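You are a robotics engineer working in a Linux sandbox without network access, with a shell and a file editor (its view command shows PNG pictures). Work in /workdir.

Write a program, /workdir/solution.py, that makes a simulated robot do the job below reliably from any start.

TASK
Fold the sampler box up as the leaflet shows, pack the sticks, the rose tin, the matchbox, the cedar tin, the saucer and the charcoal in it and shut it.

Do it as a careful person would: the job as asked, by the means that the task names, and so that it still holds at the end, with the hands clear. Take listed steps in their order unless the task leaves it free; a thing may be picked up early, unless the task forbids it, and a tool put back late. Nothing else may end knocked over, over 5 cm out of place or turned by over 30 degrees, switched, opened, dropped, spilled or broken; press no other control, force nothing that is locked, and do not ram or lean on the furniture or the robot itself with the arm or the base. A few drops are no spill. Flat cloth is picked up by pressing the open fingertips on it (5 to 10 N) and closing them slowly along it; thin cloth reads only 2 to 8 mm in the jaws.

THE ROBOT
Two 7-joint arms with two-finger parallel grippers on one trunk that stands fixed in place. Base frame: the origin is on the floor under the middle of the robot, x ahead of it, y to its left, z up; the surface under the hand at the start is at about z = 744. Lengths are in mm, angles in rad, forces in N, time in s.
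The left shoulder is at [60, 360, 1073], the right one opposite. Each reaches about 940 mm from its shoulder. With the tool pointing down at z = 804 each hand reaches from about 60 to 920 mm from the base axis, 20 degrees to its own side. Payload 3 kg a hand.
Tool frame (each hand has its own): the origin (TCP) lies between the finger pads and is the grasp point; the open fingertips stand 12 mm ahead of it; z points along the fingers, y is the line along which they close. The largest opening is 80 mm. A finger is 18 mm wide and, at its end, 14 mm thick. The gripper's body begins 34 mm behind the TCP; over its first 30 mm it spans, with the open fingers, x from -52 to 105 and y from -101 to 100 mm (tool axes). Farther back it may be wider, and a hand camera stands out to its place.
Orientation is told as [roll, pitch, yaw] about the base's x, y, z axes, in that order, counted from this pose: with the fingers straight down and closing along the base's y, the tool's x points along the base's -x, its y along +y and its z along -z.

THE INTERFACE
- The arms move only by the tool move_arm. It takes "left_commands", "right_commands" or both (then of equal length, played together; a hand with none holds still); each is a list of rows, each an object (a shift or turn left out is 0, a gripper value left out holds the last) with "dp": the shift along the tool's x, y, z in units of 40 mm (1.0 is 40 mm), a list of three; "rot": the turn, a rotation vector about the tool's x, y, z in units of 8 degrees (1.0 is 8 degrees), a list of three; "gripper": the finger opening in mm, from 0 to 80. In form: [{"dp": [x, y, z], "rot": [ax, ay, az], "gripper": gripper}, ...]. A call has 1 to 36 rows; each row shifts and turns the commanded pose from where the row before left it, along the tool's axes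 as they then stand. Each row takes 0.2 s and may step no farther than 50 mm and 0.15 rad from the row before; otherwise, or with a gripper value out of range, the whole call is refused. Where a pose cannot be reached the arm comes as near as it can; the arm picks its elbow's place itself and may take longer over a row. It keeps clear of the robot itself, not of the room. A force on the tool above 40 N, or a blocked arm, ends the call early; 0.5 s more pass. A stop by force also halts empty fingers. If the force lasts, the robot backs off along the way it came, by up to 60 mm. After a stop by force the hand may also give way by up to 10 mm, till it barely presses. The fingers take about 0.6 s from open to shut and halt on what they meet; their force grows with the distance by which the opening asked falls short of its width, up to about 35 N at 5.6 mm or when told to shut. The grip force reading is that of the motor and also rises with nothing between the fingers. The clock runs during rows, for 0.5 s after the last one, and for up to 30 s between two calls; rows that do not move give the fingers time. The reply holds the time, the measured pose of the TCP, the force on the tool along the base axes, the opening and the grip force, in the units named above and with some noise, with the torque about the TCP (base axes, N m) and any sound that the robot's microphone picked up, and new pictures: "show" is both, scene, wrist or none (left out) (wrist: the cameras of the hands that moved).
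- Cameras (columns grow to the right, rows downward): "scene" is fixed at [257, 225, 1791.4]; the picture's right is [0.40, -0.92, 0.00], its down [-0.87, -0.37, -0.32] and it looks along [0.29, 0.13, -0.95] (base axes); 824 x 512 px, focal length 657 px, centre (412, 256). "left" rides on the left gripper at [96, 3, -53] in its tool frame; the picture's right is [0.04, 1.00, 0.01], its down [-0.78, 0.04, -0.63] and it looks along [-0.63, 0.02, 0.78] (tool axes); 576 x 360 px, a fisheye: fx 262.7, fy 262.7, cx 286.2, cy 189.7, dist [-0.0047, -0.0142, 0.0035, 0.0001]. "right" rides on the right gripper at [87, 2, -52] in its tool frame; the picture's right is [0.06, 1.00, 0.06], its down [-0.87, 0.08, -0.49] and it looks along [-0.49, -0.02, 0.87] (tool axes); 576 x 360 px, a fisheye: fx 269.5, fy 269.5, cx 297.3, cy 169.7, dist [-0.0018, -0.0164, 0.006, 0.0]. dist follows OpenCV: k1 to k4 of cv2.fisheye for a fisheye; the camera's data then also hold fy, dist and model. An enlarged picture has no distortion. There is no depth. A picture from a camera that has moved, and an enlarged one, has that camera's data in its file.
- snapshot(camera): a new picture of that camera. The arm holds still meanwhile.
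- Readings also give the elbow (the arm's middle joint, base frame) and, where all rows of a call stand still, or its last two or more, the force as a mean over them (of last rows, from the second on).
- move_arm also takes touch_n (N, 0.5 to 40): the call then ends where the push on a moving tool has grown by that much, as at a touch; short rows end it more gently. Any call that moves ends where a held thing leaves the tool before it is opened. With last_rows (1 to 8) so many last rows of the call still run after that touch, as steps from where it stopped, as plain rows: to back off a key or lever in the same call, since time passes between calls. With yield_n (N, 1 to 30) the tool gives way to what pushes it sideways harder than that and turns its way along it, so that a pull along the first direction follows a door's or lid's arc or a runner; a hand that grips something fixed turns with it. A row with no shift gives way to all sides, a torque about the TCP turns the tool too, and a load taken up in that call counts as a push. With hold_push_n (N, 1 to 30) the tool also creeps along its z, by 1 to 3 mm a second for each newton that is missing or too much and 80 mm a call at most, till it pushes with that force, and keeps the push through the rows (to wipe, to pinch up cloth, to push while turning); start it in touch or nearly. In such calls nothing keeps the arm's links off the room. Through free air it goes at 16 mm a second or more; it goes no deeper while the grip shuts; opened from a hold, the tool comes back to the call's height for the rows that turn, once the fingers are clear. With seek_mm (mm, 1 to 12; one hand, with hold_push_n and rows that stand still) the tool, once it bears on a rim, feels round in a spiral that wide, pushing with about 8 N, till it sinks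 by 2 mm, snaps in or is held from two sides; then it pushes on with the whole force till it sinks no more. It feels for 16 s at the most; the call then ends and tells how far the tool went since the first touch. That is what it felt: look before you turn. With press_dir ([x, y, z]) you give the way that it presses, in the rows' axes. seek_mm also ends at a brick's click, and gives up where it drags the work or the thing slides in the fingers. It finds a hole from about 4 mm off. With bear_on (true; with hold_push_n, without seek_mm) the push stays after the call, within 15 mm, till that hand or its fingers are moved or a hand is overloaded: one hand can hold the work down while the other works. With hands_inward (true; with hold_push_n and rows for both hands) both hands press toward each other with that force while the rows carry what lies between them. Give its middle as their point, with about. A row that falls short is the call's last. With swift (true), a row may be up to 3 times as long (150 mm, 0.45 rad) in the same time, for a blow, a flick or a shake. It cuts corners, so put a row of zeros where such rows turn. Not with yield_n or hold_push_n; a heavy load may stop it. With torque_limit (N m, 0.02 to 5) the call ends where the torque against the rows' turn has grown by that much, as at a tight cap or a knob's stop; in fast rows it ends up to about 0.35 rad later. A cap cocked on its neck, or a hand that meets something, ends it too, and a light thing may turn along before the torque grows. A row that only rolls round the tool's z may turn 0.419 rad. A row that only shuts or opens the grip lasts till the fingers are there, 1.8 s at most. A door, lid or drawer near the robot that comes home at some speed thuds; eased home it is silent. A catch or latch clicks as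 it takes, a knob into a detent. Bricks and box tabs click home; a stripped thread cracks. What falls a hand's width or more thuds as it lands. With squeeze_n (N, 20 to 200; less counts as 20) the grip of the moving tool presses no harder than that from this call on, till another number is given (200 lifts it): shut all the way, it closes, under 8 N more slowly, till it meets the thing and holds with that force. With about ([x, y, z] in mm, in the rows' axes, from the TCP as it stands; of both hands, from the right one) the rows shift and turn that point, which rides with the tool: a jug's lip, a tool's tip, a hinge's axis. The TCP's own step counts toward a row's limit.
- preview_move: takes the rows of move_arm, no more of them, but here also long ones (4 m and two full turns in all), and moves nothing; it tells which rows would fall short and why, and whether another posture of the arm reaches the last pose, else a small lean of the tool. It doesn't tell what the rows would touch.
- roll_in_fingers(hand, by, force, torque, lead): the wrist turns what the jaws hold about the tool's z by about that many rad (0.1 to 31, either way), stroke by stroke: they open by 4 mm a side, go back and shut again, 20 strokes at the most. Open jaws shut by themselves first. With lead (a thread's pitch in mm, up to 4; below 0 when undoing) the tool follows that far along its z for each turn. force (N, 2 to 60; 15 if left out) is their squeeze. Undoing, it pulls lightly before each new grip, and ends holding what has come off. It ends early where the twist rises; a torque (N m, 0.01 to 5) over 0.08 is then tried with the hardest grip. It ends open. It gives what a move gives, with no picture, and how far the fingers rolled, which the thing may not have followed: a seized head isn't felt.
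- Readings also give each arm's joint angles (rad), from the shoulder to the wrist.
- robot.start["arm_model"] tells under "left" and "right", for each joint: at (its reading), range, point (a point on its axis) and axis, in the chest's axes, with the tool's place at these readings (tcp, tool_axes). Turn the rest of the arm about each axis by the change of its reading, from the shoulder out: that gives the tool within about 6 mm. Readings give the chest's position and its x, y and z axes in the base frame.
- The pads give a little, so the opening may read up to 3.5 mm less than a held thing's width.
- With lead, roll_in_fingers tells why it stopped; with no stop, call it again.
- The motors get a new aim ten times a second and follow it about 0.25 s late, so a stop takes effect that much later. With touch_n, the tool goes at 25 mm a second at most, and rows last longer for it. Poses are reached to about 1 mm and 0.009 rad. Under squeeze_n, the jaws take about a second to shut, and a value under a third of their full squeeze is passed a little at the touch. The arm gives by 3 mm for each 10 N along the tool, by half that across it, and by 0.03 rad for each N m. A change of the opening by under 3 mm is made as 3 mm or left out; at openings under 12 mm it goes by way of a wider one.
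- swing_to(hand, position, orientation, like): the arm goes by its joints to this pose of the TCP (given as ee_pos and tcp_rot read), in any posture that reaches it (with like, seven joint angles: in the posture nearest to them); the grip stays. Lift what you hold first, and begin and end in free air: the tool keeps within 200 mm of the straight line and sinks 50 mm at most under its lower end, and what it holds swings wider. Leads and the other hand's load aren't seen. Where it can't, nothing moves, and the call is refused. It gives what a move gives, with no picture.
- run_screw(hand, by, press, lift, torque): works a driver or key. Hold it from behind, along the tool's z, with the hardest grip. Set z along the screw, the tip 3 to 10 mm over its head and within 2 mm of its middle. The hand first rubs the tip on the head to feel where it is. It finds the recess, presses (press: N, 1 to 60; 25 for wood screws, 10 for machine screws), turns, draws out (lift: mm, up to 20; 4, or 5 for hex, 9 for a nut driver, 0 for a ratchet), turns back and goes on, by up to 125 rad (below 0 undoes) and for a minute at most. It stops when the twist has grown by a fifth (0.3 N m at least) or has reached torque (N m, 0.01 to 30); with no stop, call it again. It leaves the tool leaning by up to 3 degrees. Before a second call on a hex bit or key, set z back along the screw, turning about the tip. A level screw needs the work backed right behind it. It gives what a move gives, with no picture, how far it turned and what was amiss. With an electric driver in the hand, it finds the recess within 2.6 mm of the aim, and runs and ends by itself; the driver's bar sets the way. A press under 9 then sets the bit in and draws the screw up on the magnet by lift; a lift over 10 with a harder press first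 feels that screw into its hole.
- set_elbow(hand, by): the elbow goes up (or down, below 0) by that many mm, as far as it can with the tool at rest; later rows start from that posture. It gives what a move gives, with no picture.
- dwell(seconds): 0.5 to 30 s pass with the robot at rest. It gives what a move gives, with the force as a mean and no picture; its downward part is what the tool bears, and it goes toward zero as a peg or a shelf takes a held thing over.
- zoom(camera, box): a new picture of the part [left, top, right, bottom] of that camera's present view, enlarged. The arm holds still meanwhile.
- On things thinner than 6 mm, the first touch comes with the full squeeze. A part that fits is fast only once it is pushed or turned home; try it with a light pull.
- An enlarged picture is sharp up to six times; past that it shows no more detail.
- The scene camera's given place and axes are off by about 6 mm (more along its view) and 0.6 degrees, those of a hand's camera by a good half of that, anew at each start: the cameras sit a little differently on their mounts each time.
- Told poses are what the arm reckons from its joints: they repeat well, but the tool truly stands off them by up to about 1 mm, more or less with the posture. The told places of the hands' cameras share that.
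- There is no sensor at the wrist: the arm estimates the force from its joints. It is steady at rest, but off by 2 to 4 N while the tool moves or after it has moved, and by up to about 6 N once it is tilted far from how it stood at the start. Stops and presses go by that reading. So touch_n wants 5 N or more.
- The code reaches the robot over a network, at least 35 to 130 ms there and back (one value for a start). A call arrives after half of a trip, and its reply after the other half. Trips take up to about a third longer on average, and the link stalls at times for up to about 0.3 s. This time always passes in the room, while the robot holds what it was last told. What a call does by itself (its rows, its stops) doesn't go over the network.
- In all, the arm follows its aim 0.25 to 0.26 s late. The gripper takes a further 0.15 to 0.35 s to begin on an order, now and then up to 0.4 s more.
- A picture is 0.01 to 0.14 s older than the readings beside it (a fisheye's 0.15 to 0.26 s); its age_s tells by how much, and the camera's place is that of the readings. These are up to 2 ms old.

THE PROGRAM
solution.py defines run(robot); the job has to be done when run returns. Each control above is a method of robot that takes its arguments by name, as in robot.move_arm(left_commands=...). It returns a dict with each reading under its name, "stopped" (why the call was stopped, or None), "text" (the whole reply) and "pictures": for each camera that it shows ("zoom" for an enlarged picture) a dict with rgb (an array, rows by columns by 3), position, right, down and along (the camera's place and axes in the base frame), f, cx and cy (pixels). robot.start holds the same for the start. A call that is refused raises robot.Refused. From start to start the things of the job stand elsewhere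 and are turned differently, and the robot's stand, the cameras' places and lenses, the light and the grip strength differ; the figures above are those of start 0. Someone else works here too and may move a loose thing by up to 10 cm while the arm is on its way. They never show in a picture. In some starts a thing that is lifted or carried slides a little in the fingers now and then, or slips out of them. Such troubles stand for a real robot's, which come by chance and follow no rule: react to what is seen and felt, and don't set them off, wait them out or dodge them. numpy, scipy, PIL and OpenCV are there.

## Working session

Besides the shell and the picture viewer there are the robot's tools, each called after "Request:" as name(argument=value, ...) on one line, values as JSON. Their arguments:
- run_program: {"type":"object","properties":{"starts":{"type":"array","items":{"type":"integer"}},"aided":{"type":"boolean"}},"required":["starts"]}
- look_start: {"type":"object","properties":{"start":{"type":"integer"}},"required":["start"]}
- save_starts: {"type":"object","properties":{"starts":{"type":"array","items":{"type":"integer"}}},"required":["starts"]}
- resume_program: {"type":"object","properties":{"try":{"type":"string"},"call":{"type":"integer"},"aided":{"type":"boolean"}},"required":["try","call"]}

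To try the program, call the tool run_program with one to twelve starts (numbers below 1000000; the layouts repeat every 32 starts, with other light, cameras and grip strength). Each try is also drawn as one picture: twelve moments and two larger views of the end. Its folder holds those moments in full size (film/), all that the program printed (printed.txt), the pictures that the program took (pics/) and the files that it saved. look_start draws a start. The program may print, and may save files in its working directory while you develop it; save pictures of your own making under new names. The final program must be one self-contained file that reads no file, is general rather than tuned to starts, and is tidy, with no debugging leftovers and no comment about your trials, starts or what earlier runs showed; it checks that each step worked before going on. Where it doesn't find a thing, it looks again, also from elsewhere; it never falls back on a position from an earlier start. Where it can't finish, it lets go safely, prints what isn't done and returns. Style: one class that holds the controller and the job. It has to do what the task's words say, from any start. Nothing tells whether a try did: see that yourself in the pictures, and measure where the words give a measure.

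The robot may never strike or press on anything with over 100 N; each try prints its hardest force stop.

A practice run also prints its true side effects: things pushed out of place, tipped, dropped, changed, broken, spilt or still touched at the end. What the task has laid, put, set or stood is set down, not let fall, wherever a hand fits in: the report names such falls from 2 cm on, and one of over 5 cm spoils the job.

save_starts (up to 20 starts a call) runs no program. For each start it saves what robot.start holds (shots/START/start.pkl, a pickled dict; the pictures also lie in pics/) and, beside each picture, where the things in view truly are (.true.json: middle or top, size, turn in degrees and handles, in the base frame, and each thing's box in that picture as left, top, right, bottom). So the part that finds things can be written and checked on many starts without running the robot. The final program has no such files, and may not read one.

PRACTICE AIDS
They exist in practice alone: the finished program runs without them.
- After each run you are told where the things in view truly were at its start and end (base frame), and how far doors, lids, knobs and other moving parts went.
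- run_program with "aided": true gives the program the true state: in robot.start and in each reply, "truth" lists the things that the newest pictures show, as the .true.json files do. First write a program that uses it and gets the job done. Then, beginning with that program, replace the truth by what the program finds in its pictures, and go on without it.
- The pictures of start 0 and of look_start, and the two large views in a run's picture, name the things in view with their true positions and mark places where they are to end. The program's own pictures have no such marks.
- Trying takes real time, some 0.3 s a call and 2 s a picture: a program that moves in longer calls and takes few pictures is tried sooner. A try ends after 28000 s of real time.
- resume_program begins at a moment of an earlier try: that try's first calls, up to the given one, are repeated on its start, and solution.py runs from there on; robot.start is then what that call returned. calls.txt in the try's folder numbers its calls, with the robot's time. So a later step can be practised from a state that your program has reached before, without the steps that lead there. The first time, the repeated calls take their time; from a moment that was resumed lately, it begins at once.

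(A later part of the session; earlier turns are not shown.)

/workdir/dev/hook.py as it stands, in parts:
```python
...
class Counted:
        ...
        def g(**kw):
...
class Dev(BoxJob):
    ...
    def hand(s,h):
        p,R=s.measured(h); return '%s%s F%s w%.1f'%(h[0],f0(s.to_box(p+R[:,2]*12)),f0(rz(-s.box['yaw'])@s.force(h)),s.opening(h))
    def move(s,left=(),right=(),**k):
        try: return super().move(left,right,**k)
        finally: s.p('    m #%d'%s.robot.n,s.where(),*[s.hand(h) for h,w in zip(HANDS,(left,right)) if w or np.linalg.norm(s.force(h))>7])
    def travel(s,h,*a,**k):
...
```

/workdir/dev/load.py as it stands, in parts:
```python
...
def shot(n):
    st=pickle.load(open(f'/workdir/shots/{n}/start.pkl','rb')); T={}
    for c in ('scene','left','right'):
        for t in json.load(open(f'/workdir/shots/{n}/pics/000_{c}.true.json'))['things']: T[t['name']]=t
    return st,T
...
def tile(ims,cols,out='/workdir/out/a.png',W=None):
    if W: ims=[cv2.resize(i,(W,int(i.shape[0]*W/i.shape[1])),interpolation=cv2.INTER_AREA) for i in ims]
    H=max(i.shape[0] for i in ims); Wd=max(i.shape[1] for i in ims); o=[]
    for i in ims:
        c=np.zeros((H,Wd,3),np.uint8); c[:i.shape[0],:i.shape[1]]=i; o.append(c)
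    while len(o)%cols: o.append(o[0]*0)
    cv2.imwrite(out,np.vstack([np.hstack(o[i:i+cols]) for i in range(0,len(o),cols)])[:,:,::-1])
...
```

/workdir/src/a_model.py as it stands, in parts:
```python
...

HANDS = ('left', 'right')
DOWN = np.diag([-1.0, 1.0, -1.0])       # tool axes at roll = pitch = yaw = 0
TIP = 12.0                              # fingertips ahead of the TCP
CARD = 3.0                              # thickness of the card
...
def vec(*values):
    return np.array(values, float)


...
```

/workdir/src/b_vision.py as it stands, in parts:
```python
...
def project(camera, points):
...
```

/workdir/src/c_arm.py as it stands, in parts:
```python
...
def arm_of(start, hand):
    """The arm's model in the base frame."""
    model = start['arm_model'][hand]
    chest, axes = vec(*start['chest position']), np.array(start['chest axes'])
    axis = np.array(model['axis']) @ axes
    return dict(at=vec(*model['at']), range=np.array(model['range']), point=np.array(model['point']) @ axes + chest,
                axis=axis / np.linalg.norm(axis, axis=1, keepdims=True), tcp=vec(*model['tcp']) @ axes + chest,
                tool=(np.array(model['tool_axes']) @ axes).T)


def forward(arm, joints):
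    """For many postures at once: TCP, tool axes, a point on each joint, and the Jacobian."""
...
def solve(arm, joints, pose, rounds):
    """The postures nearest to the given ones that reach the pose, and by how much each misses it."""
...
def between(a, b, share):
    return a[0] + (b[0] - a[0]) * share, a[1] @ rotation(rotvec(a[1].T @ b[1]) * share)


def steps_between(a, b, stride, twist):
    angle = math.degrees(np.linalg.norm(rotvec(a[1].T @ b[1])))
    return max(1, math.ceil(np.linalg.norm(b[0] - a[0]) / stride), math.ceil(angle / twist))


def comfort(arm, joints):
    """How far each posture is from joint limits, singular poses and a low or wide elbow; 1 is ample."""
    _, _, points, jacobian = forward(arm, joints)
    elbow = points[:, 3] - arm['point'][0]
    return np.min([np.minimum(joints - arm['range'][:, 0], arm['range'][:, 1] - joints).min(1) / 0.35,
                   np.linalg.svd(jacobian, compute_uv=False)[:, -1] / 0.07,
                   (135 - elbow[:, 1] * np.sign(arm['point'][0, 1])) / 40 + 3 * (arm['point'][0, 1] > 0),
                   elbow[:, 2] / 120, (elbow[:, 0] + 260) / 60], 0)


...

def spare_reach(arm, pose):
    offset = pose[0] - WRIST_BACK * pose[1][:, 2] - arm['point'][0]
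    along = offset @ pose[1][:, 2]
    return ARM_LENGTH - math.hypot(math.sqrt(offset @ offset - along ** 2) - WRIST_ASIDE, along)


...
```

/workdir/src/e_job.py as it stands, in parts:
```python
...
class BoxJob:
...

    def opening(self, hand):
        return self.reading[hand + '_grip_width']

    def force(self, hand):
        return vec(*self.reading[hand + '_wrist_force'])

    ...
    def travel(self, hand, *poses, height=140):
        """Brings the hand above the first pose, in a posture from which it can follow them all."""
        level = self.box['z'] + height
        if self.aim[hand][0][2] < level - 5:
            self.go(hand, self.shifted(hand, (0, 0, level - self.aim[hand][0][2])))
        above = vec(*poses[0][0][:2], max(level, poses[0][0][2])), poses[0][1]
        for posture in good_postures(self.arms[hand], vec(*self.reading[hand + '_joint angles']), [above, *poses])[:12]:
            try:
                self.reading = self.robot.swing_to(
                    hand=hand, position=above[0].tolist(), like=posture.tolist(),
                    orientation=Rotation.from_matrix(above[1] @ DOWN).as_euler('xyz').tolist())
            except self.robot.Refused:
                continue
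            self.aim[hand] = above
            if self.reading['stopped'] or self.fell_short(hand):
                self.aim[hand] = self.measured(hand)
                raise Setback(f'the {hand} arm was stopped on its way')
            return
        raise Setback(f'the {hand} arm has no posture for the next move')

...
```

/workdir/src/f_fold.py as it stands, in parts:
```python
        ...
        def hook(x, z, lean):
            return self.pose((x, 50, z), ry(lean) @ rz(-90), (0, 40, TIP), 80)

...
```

```bash
cd /workdir; python3 - <<'E'
s=open('src/c_arm.py').read()
a=s.index('def comfort'); b=s.index('def spare_reach')
s=s[:a]+'''def balls(arm, joints):
    """Middles and radii of balls that stand for the forearm, the wrist and the hand."""
    tcp, axes, points, jacobian = forward(arm, joints)
    elbow, wrist, forearm, motor = points[:, 3], points[:, 4], jacobian[:, 3:, 4], jacobian[:, 3:, 5]
    parts = [(elbow, 85), (wrist + 280 * forearm, 62), (wrist + 190 * forearm + 30 * motor, 55),
             (wrist + 90 * forearm + 85 * motor, 38), (wrist + 80 * motor, 55), (wrist, 55)]
    parts += [(tcp + axes @ vec(*at), radius) for at, radius in (
        ((0, 0, -250), 50), ((0, 0, -200), 46), ((0, 0, -150), 46), ((0, 72, -65), 34), ((0, -72, -65), 34),
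        ((-10, 0, -75), 44), ((92, 0, -65), 28), ((0, 0, -10), 25))]
    return np.stack([middle for middle, _ in parts], 1), vec(*[radius for _, radius in parts])


def clearance(ours, theirs):
    gaps = np.linalg.norm(ours[0][:, :, None] - theirs[0][:, None], axis=-1) - ours[1][:, None] - theirs[1]
    return gaps.min((1, 2))


def comfort(arm, joints, other):
    """How far each posture is from limits, singular poses, the other arm and an awkward elbow; 1 is ample."""
    _, _, points, jacobian = forward(arm, joints)
    elbow = points[:, 3] - arm['point'][0]
    return np.min([np.minimum(joints - arm['range'][:, 0], arm['range'][:, 1] - joints).min(1) / 0.35,
                   np.linalg.svd(jacobian, compute_uv=False)[:, -1] / 0.07,
                   (clearance(balls(arm, joints), other) - 25) / 50,
                   (elbow[:, 1] + 135) / 40, elbow[:, 2] / 120, (elbow[:, 0] + 260) / 60], 0)


def good_postures(arm, now, poses, other):
    """Postures at the first pose from which the arm can follow all the poses, the best first."""
    toward = poses[0][0] - arm['point'][0]
    bearing = -math.atan2(toward[1], toward[0])
    seeds = [now] + [(bearing + swivel, lean, -swivel, 2.0, 0.5 * swivel * lean, 1.0, roll)
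                     for swivel in np.arange(-1.8, 1.9, 0.3) for lean in (-0.4, 0.3, 0.8) for roll in (-2.4, 0.8)]
    first, miss = solve(arm, np.array(seeds), poses[0], 30)
    first = first[miss < 1e-3]
    if not len(first):
        return []
    joints, worst = first, comfort(arm, first, other)
    for a, b in zip(poses, poses[1:]):
        count = steps_between(a, b, 30, 8)
        for k in range(count):
            joints, miss = solve(arm, joints, between(a, b, (k + 1) / count), 3)
            worst = np.minimum(worst, comfort(arm, joints, other) - 100 * miss)
    start = forward(arm, now[None])[0]
    bulge = np.linalg.norm(forward(arm, (first + now) / 2)[0] - (start + poses[0][0]) / 2, axis=1)
    outward = balls(arm, joints)[0][:, 1:6, 1].mean(1) * np.sign(arm['point'][0, 1])
    score = np.minimum(worst, 1) - np.maximum(bulge - 50, 0) / 60 + outward / 400 - 0.03 * abs(first - now).max(1)
    return [first[k] for k in np.argsort(-score) if worst[k] > 0.05]


'''+s[b:]
open('src/c_arm.py','w').write(s)
s=open('src/e_job.py').read()
s=s.replace("""        for posture in good_postures(self.arms[hand], vec(*self.reading[hand + '_joint angles']), [above, *poses])[:12]:
""","""        other = balls(self.arms[OTHER[hand]], self.joints(OTHER[hand])[None])
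        for posture in good_postures(self.arms[hand], self.joints(hand), [above, *poses], other)[:12]:
""").replace("""    def opening(self""","""    def joints(self, hand):
        return vec(*self.reading[hand + '_joint angles'])

    def opening(self""")
open('src/e_job.py','w').write(s)
s=open('src/a_model.py').read().replace("HANDS = ('left', 'right')\n","HANDS = ('left', 'right')\nOTHER = {'left': 'right', 'right': 'left'}\n"); open('src/a_model.py','w').write(s)
s=open('dev/hook.py').read()
s=s.replace("if w or np.linalg.norm(s.force(h))>7])","if w or np.linalg.norm(s.force(h))>7],'c%.0f'%clearance(*[balls(s.arms[h],s.joints(h)[None]) for h in HANDS])[0])")
open('dev/hook.py','w').write(s)
E
cd dev; python3 -c "
from load import *
st,T=shot(3); A={h:arm_of(st,h) for h in HANDS}
L=balls(A['left'],np.array([[1.016, 0.52, -0.281, 2.381, 1.337, 0.346, -2.166]])); R=balls(A['right'],np.array([[0.234, 0.476, 0.693, 2.478, -1.489, 0.576, 0.761]]))
print(np.c_[L[0][0],R[0][0]][:9].round()); g=np.linalg.norm(L[0][0][:,None]-R[0][0][None],axis=-1)-L[1][:,None]-R[1]; print(g.min(),np.unravel_index(g.argmin(),g.shape))
ims=[]
for n in (27,31,0,14):
    st,T=shot(n); c=st['pictures']['scene']; im=c['rgb'].copy()
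    for h in HANDS:
        a=arm_of(st,h); C,r=balls(a,a['at'][None])
        for p,q in zip(C[0],r): cv2.circle(im,tuple(np.int32(project(c,p)).tolist()),int(q*c['f']/max((p-c['position'])@c['along'],50)),(255,0,0))
    ims.append(im)
tile(ims,2,W=700)
"
```

```text
Traceback (most recent call last):
  File "<string>", line 2, in <module>
    from load import *
  File "/workdir/dev/load.py", line 2, in <module>
    for _f in sorted(glob.glob('/workdir/src/*.py')): exec(compile(open(_f).read(),_f,'exec'))
                                                           ~~~~~~~^^^^^^^^^^^^^^^^^^^^^^^^^^^
  File "/workdir/src/f_fold.py", line 3
    def near_hold(self, angle, pitch=0, rise=0, radius=40, grip=None):
IndentationError: unexpected indent
```

View /workdir/out/a.png

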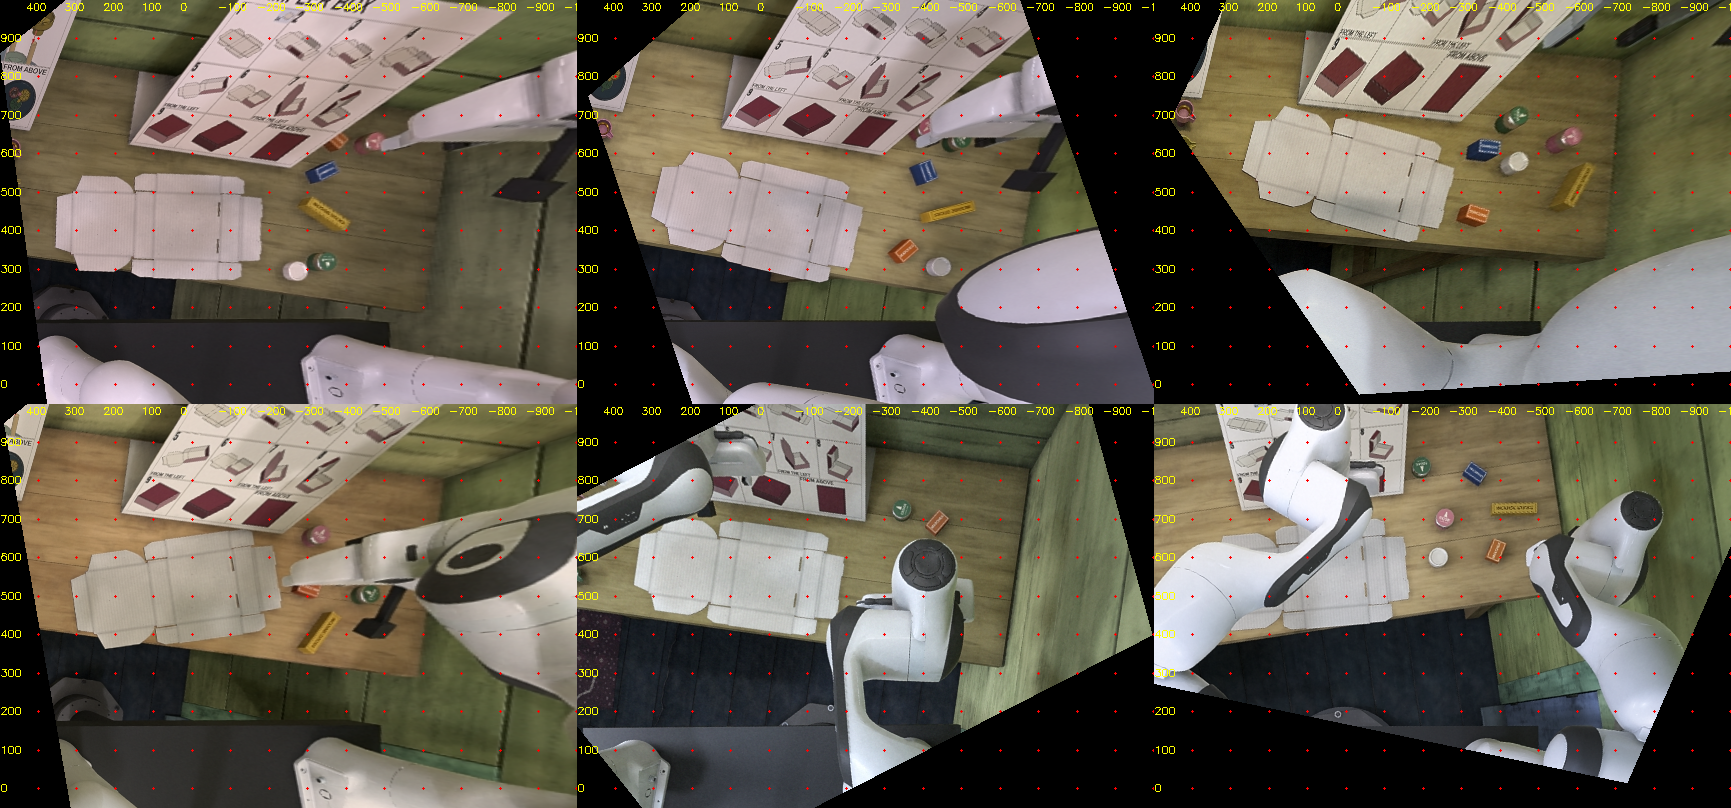

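```bash
cd /workdir/dev; sed -i "2s|.*|_s=''.join(open(_f).read() for _f in sorted(glob.glob('/workdir/src/*.py'))); open('/tmp/all.py','w').write(_s); exec(compile(_s,'/tmp/all.py','exec'))|" load.py; python3 -c "
from load import *
st,T=shot(3); A={h:arm_of(st,h) for h in HANDS}
L=balls(A['left'],np.array([[1.016, 0.52, -0.281, 2.381, 1.337, 0.346, -2.166]])); R=balls(A['right'],np.array([[0.234, 0.476, 0.693, 2.478, -1.489, 0.576, 0.761]]))
print(np.c_[L[0][0],R[0][0]][:9].round()); g=np.linalg.norm(L[0][0][:,None]-R[0][0][None],axis=-1)-L[1][:,None]-R[1]; print(g.min(),np.unravel_index(g.argmin(),g.shape))
ims=[]
for n in (27,31):
    st,T=shot(n); c=st['pictures']['scene']; im=c['rgb'].copy()
    for h in HANDS:
        a=arm_of(st,h); C,r=balls(a,a['at'][None])
        for p,q in zip(C[0],r): cv2.circle(im,tuple(np.int32(project(c,p)).tolist()),int(q*c['f']/max((p-c['position'])@c['along'],50)),(255,0,0))
    ims.append(im)
tile(ims,2,W=600)
"
```

```text
[[ 198.  180. 1308.  243. -262. 1325.]
 [ 282.  114. 1229.  278.   58.  738.]
 [ 292.  132. 1136.  259.    3.  813.]
 [ 293.  170. 1029.  221.  -71.  891.]
 [ 320.  159.  944.  228. -104.  975.]
 [ 359.   91.  961.  287.  -54.  995.]
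 [ 437.  144.  990.  221.   16. 1014.]
 [ 436.  131.  941.  238.   15.  967.]
 [ 435.  118.  893.  255.   13.  920.]]
23.35888583901199 (np.int64(10), np.int64(1))
```

```bash
cd /workdir/dev; python3 -c "
from load import *
st,T=shot(19); np.set_printoptions(precision=2)
for h in HANDS: a=arm_of(st,h); print(np.c_[a['at'],a['range'],a['axis']])
"
```

```text
[[ 0.62 -2.86  2.86  0.    0.   -1.  ]
 [ 0.12 -1.73  1.73  0.58  0.81  0.  ]
 [ 0.11 -2.86  2.86 -0.1   0.07 -0.99]
 [ 2.06  0.1   3.04  0.67  0.75 -0.01]
 [-0.02 -2.86  2.86 -0.61  0.55  0.57]
 [ 0.96 -0.58  3.12  0.67  0.74 -0.  ]
 [ 0.74 -3.65  2.08  0.    0.    1.  ]]
[[-0.48 -2.86  2.86  0.    0.    1.  ]
 [-0.53 -1.73  1.73  0.46  0.89  0.  ]
 [ 0.04 -2.86  2.86 -0.45  0.23  0.86]
 [ 2.7   0.1   3.04  0.43  0.9  -0.02]
 [ 0.02 -2.86  2.86  0.74 -0.37 -0.56]
 [ 0.97 -0.58  3.12  0.45  0.89  0.  ]
 [-0.46 -3.65  2.08 -0.    0.   -1.  ]]
```

View /workdir/out/a.png

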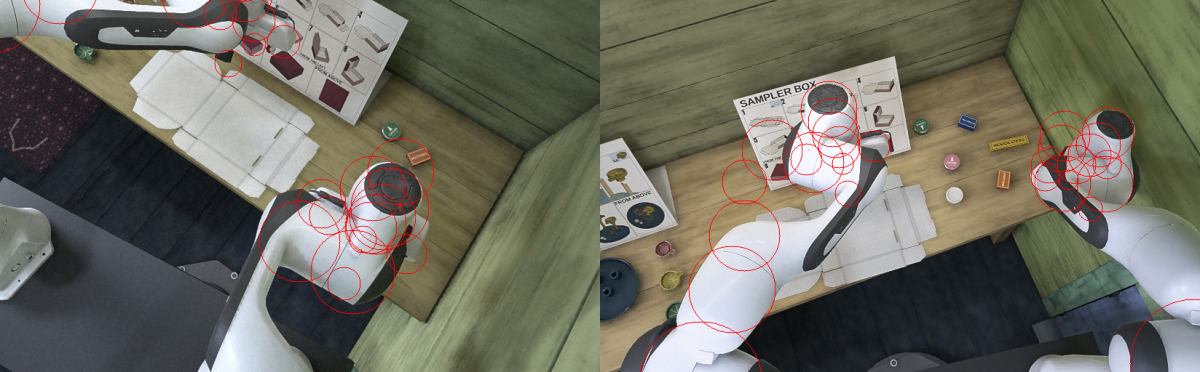

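```bash
cd /workdir; python3 - <<'E'
s=open('src/c_arm.py').read()
s=s.replace("""    elbow, wrist, forearm, motor = points[:, 3], points[:, 4], jacobian[:, 3:, 4], jacobian[:, 3:, 5]
""","""    elbow, wrist = points[:, 3], points[:, 4]
    forearm, motor = arm['side'] * jacobian[:, 3:, 4], -arm['side'] * jacobian[:, 3:, 5]
""").replace("@ axes).T)","@ axes).T, side=1 if hand == 'left' else -1)").replace("bearing = -math.atan2","bearing = -arm['side'] * math.atan2").replace("np.sign(arm['point'][0, 1])","arm['side']")
open('src/c_arm.py','w').write(s)
E
cd dev; python3 -c "
from load import *
st,T=shot(3); A={h:arm_of(st,h) for h in HANDS}
L=balls(A['left'],np.array([[1.016, 0.52, -0.281, 2.381, 1.337, 0.346, -2.166]])); R=balls(A['right'],np.array([[0.234, 0.476, 0.693, 2.478, -1.489, 0.576, 0.761]]))
g=np.linalg.norm(L[0][0][:,None]-R[0][0][None],axis=-1)-L[1][:,None]-R[1]; print(g.min(),np.unravel_index(g.argmin(),g.shape))"; cd ..; sed -n '/raise_near/,$p' runs/063_start14/log.txt | cut -c1-150; grep -v '>>' runs/042_start19/log.txt | cut -c1-140 | head -5;  grep '>>' runs/042_start19/log.txt | sed 's/box.*//' | cut -c1-100
```

```text
26.64290763912689 (np.int64(4), np.int64(5))
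== raise_near_side MARK 36 53s
    m #37 raise_near_sid:9 l[88 320 128] F[0 0 -2] w0.0
    m #38 travel l[30 60 128] F[1 0 2] w0.0 [-0.5 0.8 1.0 2.0 -0.6 0.7 -0.8] [313 424 1269]
    m #39 raise_near_sid:10 r[96 -167 129] F[1 -0 -0] w0.0
    m #40 travel r[-126 -20 129] F[1 -1 1] w0.0 [1.5 0.3 -0.7 2.4 -0.1 0.2 -0.7] [128 -205 1352]
    m #41 raise_near_sid:11 l[30 59 12] F[0 0 0] w80.1 r[-118 -20 19] F[-0 -2 0] w50.4
    m #42 raise_near_sid:12 l[31 60 5] F[-3 6 19] w79.8 r[-119 -20 -1] F[1 -1 1] w50.4
    m #43 raise_near_sid:13 l[34 60 5] F[4 2 16] w79.8 r[-74 -19 38] F[-5 -1 1] w51.2
  L #45 raise_near_sid:14 0.90 mv[3 1 1] err[0.4 -1.0 -0.4] y0.2 NS=66
    m #46 raise_near_sid:15 l[31 59 5] F[4 1 16] w79.8 r[-96 -20 27] F[1 -2 1] w50.4
    m #47 raise_near_sid:16 l[31 59 5] F[3 1 16] w79.8 r[-96 -20 28] F[-0 -0 0] w2.8
    m #48 raise_near_sid:17 l[60 199 110] F[1 -0 -0] w80.1
    m #49 raise_near_sid:19 r[-95 -20 28] F[2 -2 2] w2.8
    m #50 raise_near_sid:20 r[-96 -20 28] F[1 -2 4] w2.8
  L #52 raise_near_sid:21 0.74 mv[-0 -2 -0] err[0.5 -0.3 -0.4] y-0.2 NS=70
== raise_far_side MARK 53 98s
    m #54 raise_far_side:6 l[82 201 129] F[-0 -2 -0] w80.1
    m #55 travel l[104 50 129] F[-0 -1 -0] w80.1 [0.3 0.8 0.2 1.3 -0.0 1.3 -1.1] [330 274 1235]
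    m #56 raise_far_side:7 r[-98 -24 49] F[1 -0 0] w2.8
    m #57 raise_far_side:8 l[105 50 27] F[-0 -1 1] w80.1
    m #58 raise_far_side:9 l[91 51 15] F[4 -1 -1] w80.1
    m #59 raise_far_side:10 l[79 52 13] F[12 1 1] w80.1 r[-97 -20 29] F[-9 -4 4] w3.1
    m #60 raise_far_side:12 l[49 51 40] F[6 -0 1] w80.1 r[-97 -20 29] F[-4 -1 3] w2.8
  L #62 raise_far_side:13 0.78 mv[-4 0 1] err[1.0 -0.5 -0.4] y-0.3 NS=72 FS=82
    m #63 raise_far_side:14 l[26 50 39] F[5 -1 0] w80.1
  L #65 raise_far_side:15 0.67 mv[0 1 0] err[0.8 -0.3 0.6] y-0.8 TILT1 NS=72 FS=126(128)
    m #66 raise_far_side:16 l[89 62 30] F[0 -0 -1] w80.1
    m #67 raise_far_side:17 l[91 64 31] F[6 2 -0] w3.1
    m #68 raise_far_side:18 r[-93 -18 27] F[1 -1 1] w30.0
    m #69 raise_far_side:19 r[-60 -131 110] F[-1 -0 -0] w30.0
    m #70 raise_far_side:20 l[87 62 30] F[0 -1 4] w2.8
  L #72 raise_far_side:21 0.82 mv[0 -6 0] err[0.4 -0.5 -0.4] y-0.1 NS=62? FS=89
== END MARK 73 153s
MARK ears 44
touch l:[90.8 65.5 33.8] e[0.9 0.5 2.4] F[0.3 2.7 2.4] w2.9 r:[19.7 -195.4 2.6] e[-0.3 -1.7 -1.1] F[1.7 -3.6 -0.1] w10.1
bent l:[91.9 63.9 30.8] e[2.0 1.3 3.2] F[-0.2 7.6 4.7] w2.9 r:[19.7 -191.2 9.0] e[-0.3 -2.5 -0.7] F[0.5 -3.9 -1.9] w10.1
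lift l:[92.0 63.7 30.8] e[2.0 1.2 3.2] F[-0.0 6.7 4.7] w2.9 r:[20.0 -178.1 36.8] e[0.0 -1.4 -0.9] F[1.4 -1.5 -1.3] w10.1
lift l:[91.9 62.7 30.8] e[2.0 0.2 3.3] F[0.1 4.5 4.3] w2.9 r:[19.8 -99.4 80.7] e[-0.1 -0.6 -1.0] F[1.5 -1.8 -1.6] w10.1
   >>  LS=61 RS=89 
   >> free IW=0 LFE=62 RFE=81 RS=90 WT=1 
   >>  FW=22 IW=10 LFE=62 RFE=81 RS=83 WT=11 
   >>  FW=84 IW=6 LFE=86 RFE=88 RS=83 WT=7 
   >>  FW=85 IW=5 LFE=86 RFE=89 RS=90 WT=6 
   >>  FW=91 IW=13 LFE=112 RFE=107 RS=89 WT=41 
   >>  FW=91 IW=11 LFE=115 LS=64 RS=89 WT=51 
   >>  FW=90 IW=10 LFE=91 LS=88 RS=90 WT=58 
   >>  FW=90 IW=10 LFE=90 LS=89 RS=90 WT=78 
   >>  FW=90 IW=37 LFE=90 LS=90 RS=90 WT=98 
   >>  FW=89 IW=33 LFE=90 RFE=90 RS=90 WT=97 
   >>  FW=90 IW=38 LFE=90 RFE=91 RS=90 WT=98 
   >>  FW=90 IW=54 LFE=90 RFE=90 RS=90 WT=98 
   >>  FW=90 IW=81 LFE=90 RFE=90 RS=89 WT=83 
   >>  FW=89 IW=104 LFE=90 RFE=90 RS=88 WT=70 
```

```bash
cd /workdir; ls runs/048_start19 | tr '\n' ' '; for r in 044 048 049 053 054; do echo "## $r"; [ -f runs/${r}_start19/solution.py ] && sed -n '/^def main/,$p' runs/${r}_start19/solution.py | grep -v ^STATE | cut -c1-260 | head -12; done; for r in 044 048; do sed -E 's/ (FW|IW|WT|LFE|RFE|LS|RS)=-?[0-9]+//g; s/ e\[[^]]*\]//g' runs/${r}_start19/log.txt | cut -c1-125 | head -22; done
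```

```text
calls.txt film film.png log.txt pics printed.txt solution.py states.pkl ## 044
def main(d,robot):
    d.snap('right')
    d.go('right',HF(d,0,0,40),grip=30,hold=2); d.go('right',HF(d),step=15); d.go('right',HF(d),grip=0,hold=4)
    d.go('right',HF(d,0,-35),step=10); d.O=d.O+d.B@V(-35,0,0); d.snap('right')
    back_ears(d); d.mark('back ears')
    back_wall(d); d.go('right',HF(d,0,0,-8),step=3); d.rep('hold'); d.mark('back wall')
    tuck(d,(-82.2,232,1.5),(-1,0,0),-90)
    tuck(d,(82.2,232,1.5),(1,0,0),-90); d.mark('wings')
## 048
def main(d,robot):
    swing(d,'left',d.pose((-20,260,200),rz(-90)),[-1.0,0.8,1.5,2.55,-0.9,1.1,-0.5]); d.mark('swung')
    tuck(d,(-82.2,232),(-1,0,0),-90,0); d.mark('near wing'); d.joints('left')
    tuck(d,(82.2,232),(1,0,0),-90); d.mark('far wing'); d.joints('left')
    tuck(d,(0,299.3),(0,1,0),0); d.mark('flap'); d.joints('left'); d.zoom((0,150,20),240)
## 049
def main(d,robot):
    d.snap('left'); d.frame_fit()
    tuck2(d,(-82.2,225),(-1,0,0),-90); d.mark('near wing'); d.joints('left')
    d.go('right',HF(d),grip=40,hold=3); d.go('right',HF(d,dz=70)); d.snap('left'); d.frame_fit()
    H=lambda y,z:d.pose((0,y,z),rx(30)@rz(90),(9,0,12))
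    d.go('right',H(-84,90),grip=60); d.go('right',H(-84,56),step=15); d.go('right',H(-84,47),step=2,hold=1); d.rep('hold'); d.joints('right')
    P=lambda y,z,l,w=80:d.pose((0,y,z),rx(-l),(0,w/2,12))
    A=lambda a,r,l:P(86.5+r*cs(a)[0],1.5+r*cs(a)[1],l)
    d.go('left',P(315,120,25),grip=80); d.go('left',P(315,25,25),step=20); d.go('left',P(312,8,25),step=4); d.snap('left'); d.mark('behind')
    d.go('left',A(1.8,208,25),step=4); d.rep('touch'); d.snap('left')
    d.go('left',A(6,207,25),A(12,206,25),A(20,203,25),step=12); d.rep('lift'); d.snap('left')
    d.go('left',A(35,198,25),A(50,195,25),A(65,192,22),A(80,188,18),A(95,183,14),step=25); d.rep('up'); d.snap('left'); d.zoom((0,80,100),240); d.mark('up')
## 053
def main(d,robot):
    P=lambda y,z,l,w=80:d.pose((0,y,z),rx(-l),(0,w/2,12))
    d.snap('left'); d.frame_fit(); y=d.tip('left',(0,40,12))[1]; d.p(y)
    d.go('left',P(y,53,6,50),step=3); d.go('left',P(y,53,6,50),grip=50,hold=3); d.snap('left')
    for n in ('lid','lid flap','wall top','inner wall','left lid wing'):
        t=d.truth['sampler box '+n]; d.p(n,d.B.T@(V(*t['pivot'])-d.O),{k:v for k,v in t.items() if k not in ('name','box')})
    for z in (53,51,49,46,43,41):
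        d.go('left',P(y,z,-4,50),step=1.5,hold=2); d.rep('press','l',at=(0,-25,12)); d.snap('left')
    d.mark('pressed')
    d.go('left',P(y,58,0,50),step=3,hold=1); d.snap('left')
    d.go('left',P(y,70,0,50),step=5); d.snap('left'); d.zoom((0,0,50),160)
## 054
def main(d,robot):
    d.snap('left'); d.frame_fit()
    tuck2(d,(-82.2,225),(-1,0,0),-90)
    out=V(0,1,0)
    def P(u,z,l,w=80): return d.pose((0,299.3+u,z),rx(-l),(0,-w/2,12))
    zi=6+94*cs(18)[1]
    d.go('left',P(-24,160,18),grip=80); d.go('right',HF(d,8))
    d.go('left',P(-24,zi,18),step=20); d.go('left',P(-52,zi,18),step=6)
    d.go('right',HF(d,0,0,-8),step=3)
    d.go('left',P(-52,20,9),P(-53,4,0),P(-53,1,-8),step=4)
    for w,l in ((68,-13),(56,-19),(48,-23)): d.go('left',P(-53,-1-14*cs(l)[1],l,w),grip=w,turn=.05)
    d.snap('left'); d.go('left',P(-53,4,-8),grip=80,hold=2); d.go('left',P(-53,120,0)); d.snap('left')
   >>  box[-0.2  0.8  1. ] yaw-13.0 tilt0
   >>  box[-0.1  0.8  1. ] yaw-13.0 tilt0
   >>  RBE=85 box[-0.1  0.8  1. ] yaw-13.0 tilt0
MARK back ears 110
touch l:[0.8 327.2 42.2] F[0.9 9.4 -0.9] w0.0 r:[0.7 -92.1 25.4] F[2.0 -6.4 1.5] w9.4
   >>  LID=1 LW=0 box[ 0.5 -6.2 12. ] yaw-14.0 tilt7
up l:[0.3 73.6 231.9] F[0.8 -0.0 -2.2] w0.0 r:[1.1 -83.2 25.2] F[1.4 -2.3 5.7] w9.4
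   >>  BW=69 FLAP=3 LBE=88 LID=32 LW=0 RBE=88 box[1.1 0.1 1. ] yaw-13.0 tilt0
   >>  BW=69 FLAP=3 LBE=88 LID=32 LW=0 box[1.1 0.1 1. ] yaw-13.0 tilt0
   >>  BW=24 FLAP=1 LBE=85 LID=12 LW=0 box[0.9 1.1 1. ] yaw-13.0 tilt0
   >>  BW=24 FLAP=1 LBE=85 LID=12 LW=0 box[0.9 1.1 1. ] yaw-13.0 tilt0
hold l:[-0.6 333.3 126.1] F[0.5 -3.0 -2.6] w0.0 r:[1.0 -82.8 25.2] F[-1.8 -2.9 22.9] w9.4
MARK back wall 124
forked l:[-101.7 222.8 48.6] F[-1.4 2.0 -0.4] w29.9 r:[1.1 -82.1 24.4] F[-0.1 1.1 21.2] w9.4
   >>  BW=21 FLAP=11 LBE=85 LID=66 LW=-1 box[0.6 2.  1. ] yaw-13.0 tilt0
bent l:[-98.8 230.4 12.5] F[-0.2 -0.8 1.1] w29.9 r:[1.1 -82.2 24.3] F[0.4 0.3 19.9] w9.4
   >>  BW=25 FLAP=11 LBE=85 LID=48 box[0.6 2.  1. ] yaw-13.0 tilt0
up l:[-59.7 230.9 26.5] F[-0.6 -0.2 -1.9] w29.9 r:[1.2 -82.2 24.3] F[0.1 1.2 19.5] w9.4
   >>  BW=25 FLAP=11 LBE=85 LID=48 box[0.6 2.  1. ] yaw-13.0 tilt0
flat l:[-41.4 230.6 0.9] F[-1.6 0.7 7.6] w30.2 r:[1.2 -82.2 24.3] F[1.1 1.2 19.0] w9.4
   >>  BW=24 FLAP=11 LBE=85 LID=48 box[0.6 2.  1. ] yaw-13.0 tilt0
   note: ['left hand out of reach, approached as far as the arm can: row 10 (row 10: the arm would meet the other arm; short 
swing l:[-20.0 260.2 200.0] F[1.1 0.8 -2.3] w0.0 r:[0.4 -83.9 25.4] F[2.7 1.2 0.3] w9.4
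   q l [-1.326, 0.747, 1.712, 2.477, -0.904, 1.028, -0.553]
MARK swung 131
hooked l:[-68.4 232.2 22.7] F[-1.6 1.0 -1.8] w79.9 r:[0.4 -83.9 25.5] F[3.6 2.6 -2.1] w9.4
   >>  BW=7 FLAP=1 LBE=85 LID=7 LW=1 RBE=85 box[0.1 0.8 1. ] yaw0.0 tilt0
   >>  BW=7 FLAP=1 LBE=85 LID=7 LW=1 RBE=85 box[0.1 0.8 1. ] yaw0.0 tilt0
bent l:[-69.6 233.7 3.5] F[-2.1 5.8 0.8] w79.9 r:[0.7 -83.7 25.1] F[-1.7 -0.3 21.4] w9.4
   >>  FLAP=1 LBE=85 LID=1 LW=34 RBE=85 box[1.1 0.8 1. ] yaw0.0 tilt0
bent l:[-68.6 233.3 8.5] F[-2.8 5.3 4.1] w79.9 r:[0.9 -83.7 25.1] F[-1.4 1.1 20.5] w9.4
   >>  FLAP=1 LBE=85 LW=50 RBE=85 box[1.1 0.8 1. ] yaw-1.0 tilt0
in l:[-63.2 233.1 12.0] F[-7.7 6.9 8.0] w67.7 r:[1.2 -83.6 25.3] F[2.1 2.6 19.1] w9.4
   >>  FLAP=1 LBE=85 LW=68 RBE=85 box[2.1 0.8 1. ] yaw-1.0 tilt0
in l:[-57.6 232.5 15.3] F[-7.0 5.3 7.2] w55.4 r:[1.7 -83.7 25.2] F[2.2 0.8 21.2] w9.4
   >>  FLAP=1 LBE=85 LW=84 RBE=85 box[ 4.1 -0.2  1. ] yaw-2.0 tilt0
in l:[-51.4 231.9 17.1] F[-7.3 3.0 10.5] w44.6 r:[1.8 -84.1 24.9] F[3.3 -0.1 21.7] w9.4
   >>  FLAP=1 LBE=85 LW=100 RBE=85 box[ 4.1 -0.2  1. ] yaw-2.0 tilt0
flat l:[-36.6 231.2 1.8] F[-6.5 2.1 6.5] w46.1 r:[2.7 -83.7 24.9] F[4.4 -0.2 20.0] w9.7
   >>  FLAP=1 LBE=85 LW=86 RBE=85 box[ 8.1 -0.1  1. ] yaw-4.0 tilt0
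   >>  FLAP=1 LID=4 LW=51 box[7.1 0.9 1. ] yaw-4.0 tilt0
MARK near wing 153
   q l [-1.134, 0.649, 1.478, 2.599, -1.023, 0.778, -0.387]
hooked l:[68.4 232.5 22.6] F[0.0 0.0 -1.1] w79.9 r:[-0.2 -86.8 25.3] F[2.6 1.2 -1.3] w9.4
```

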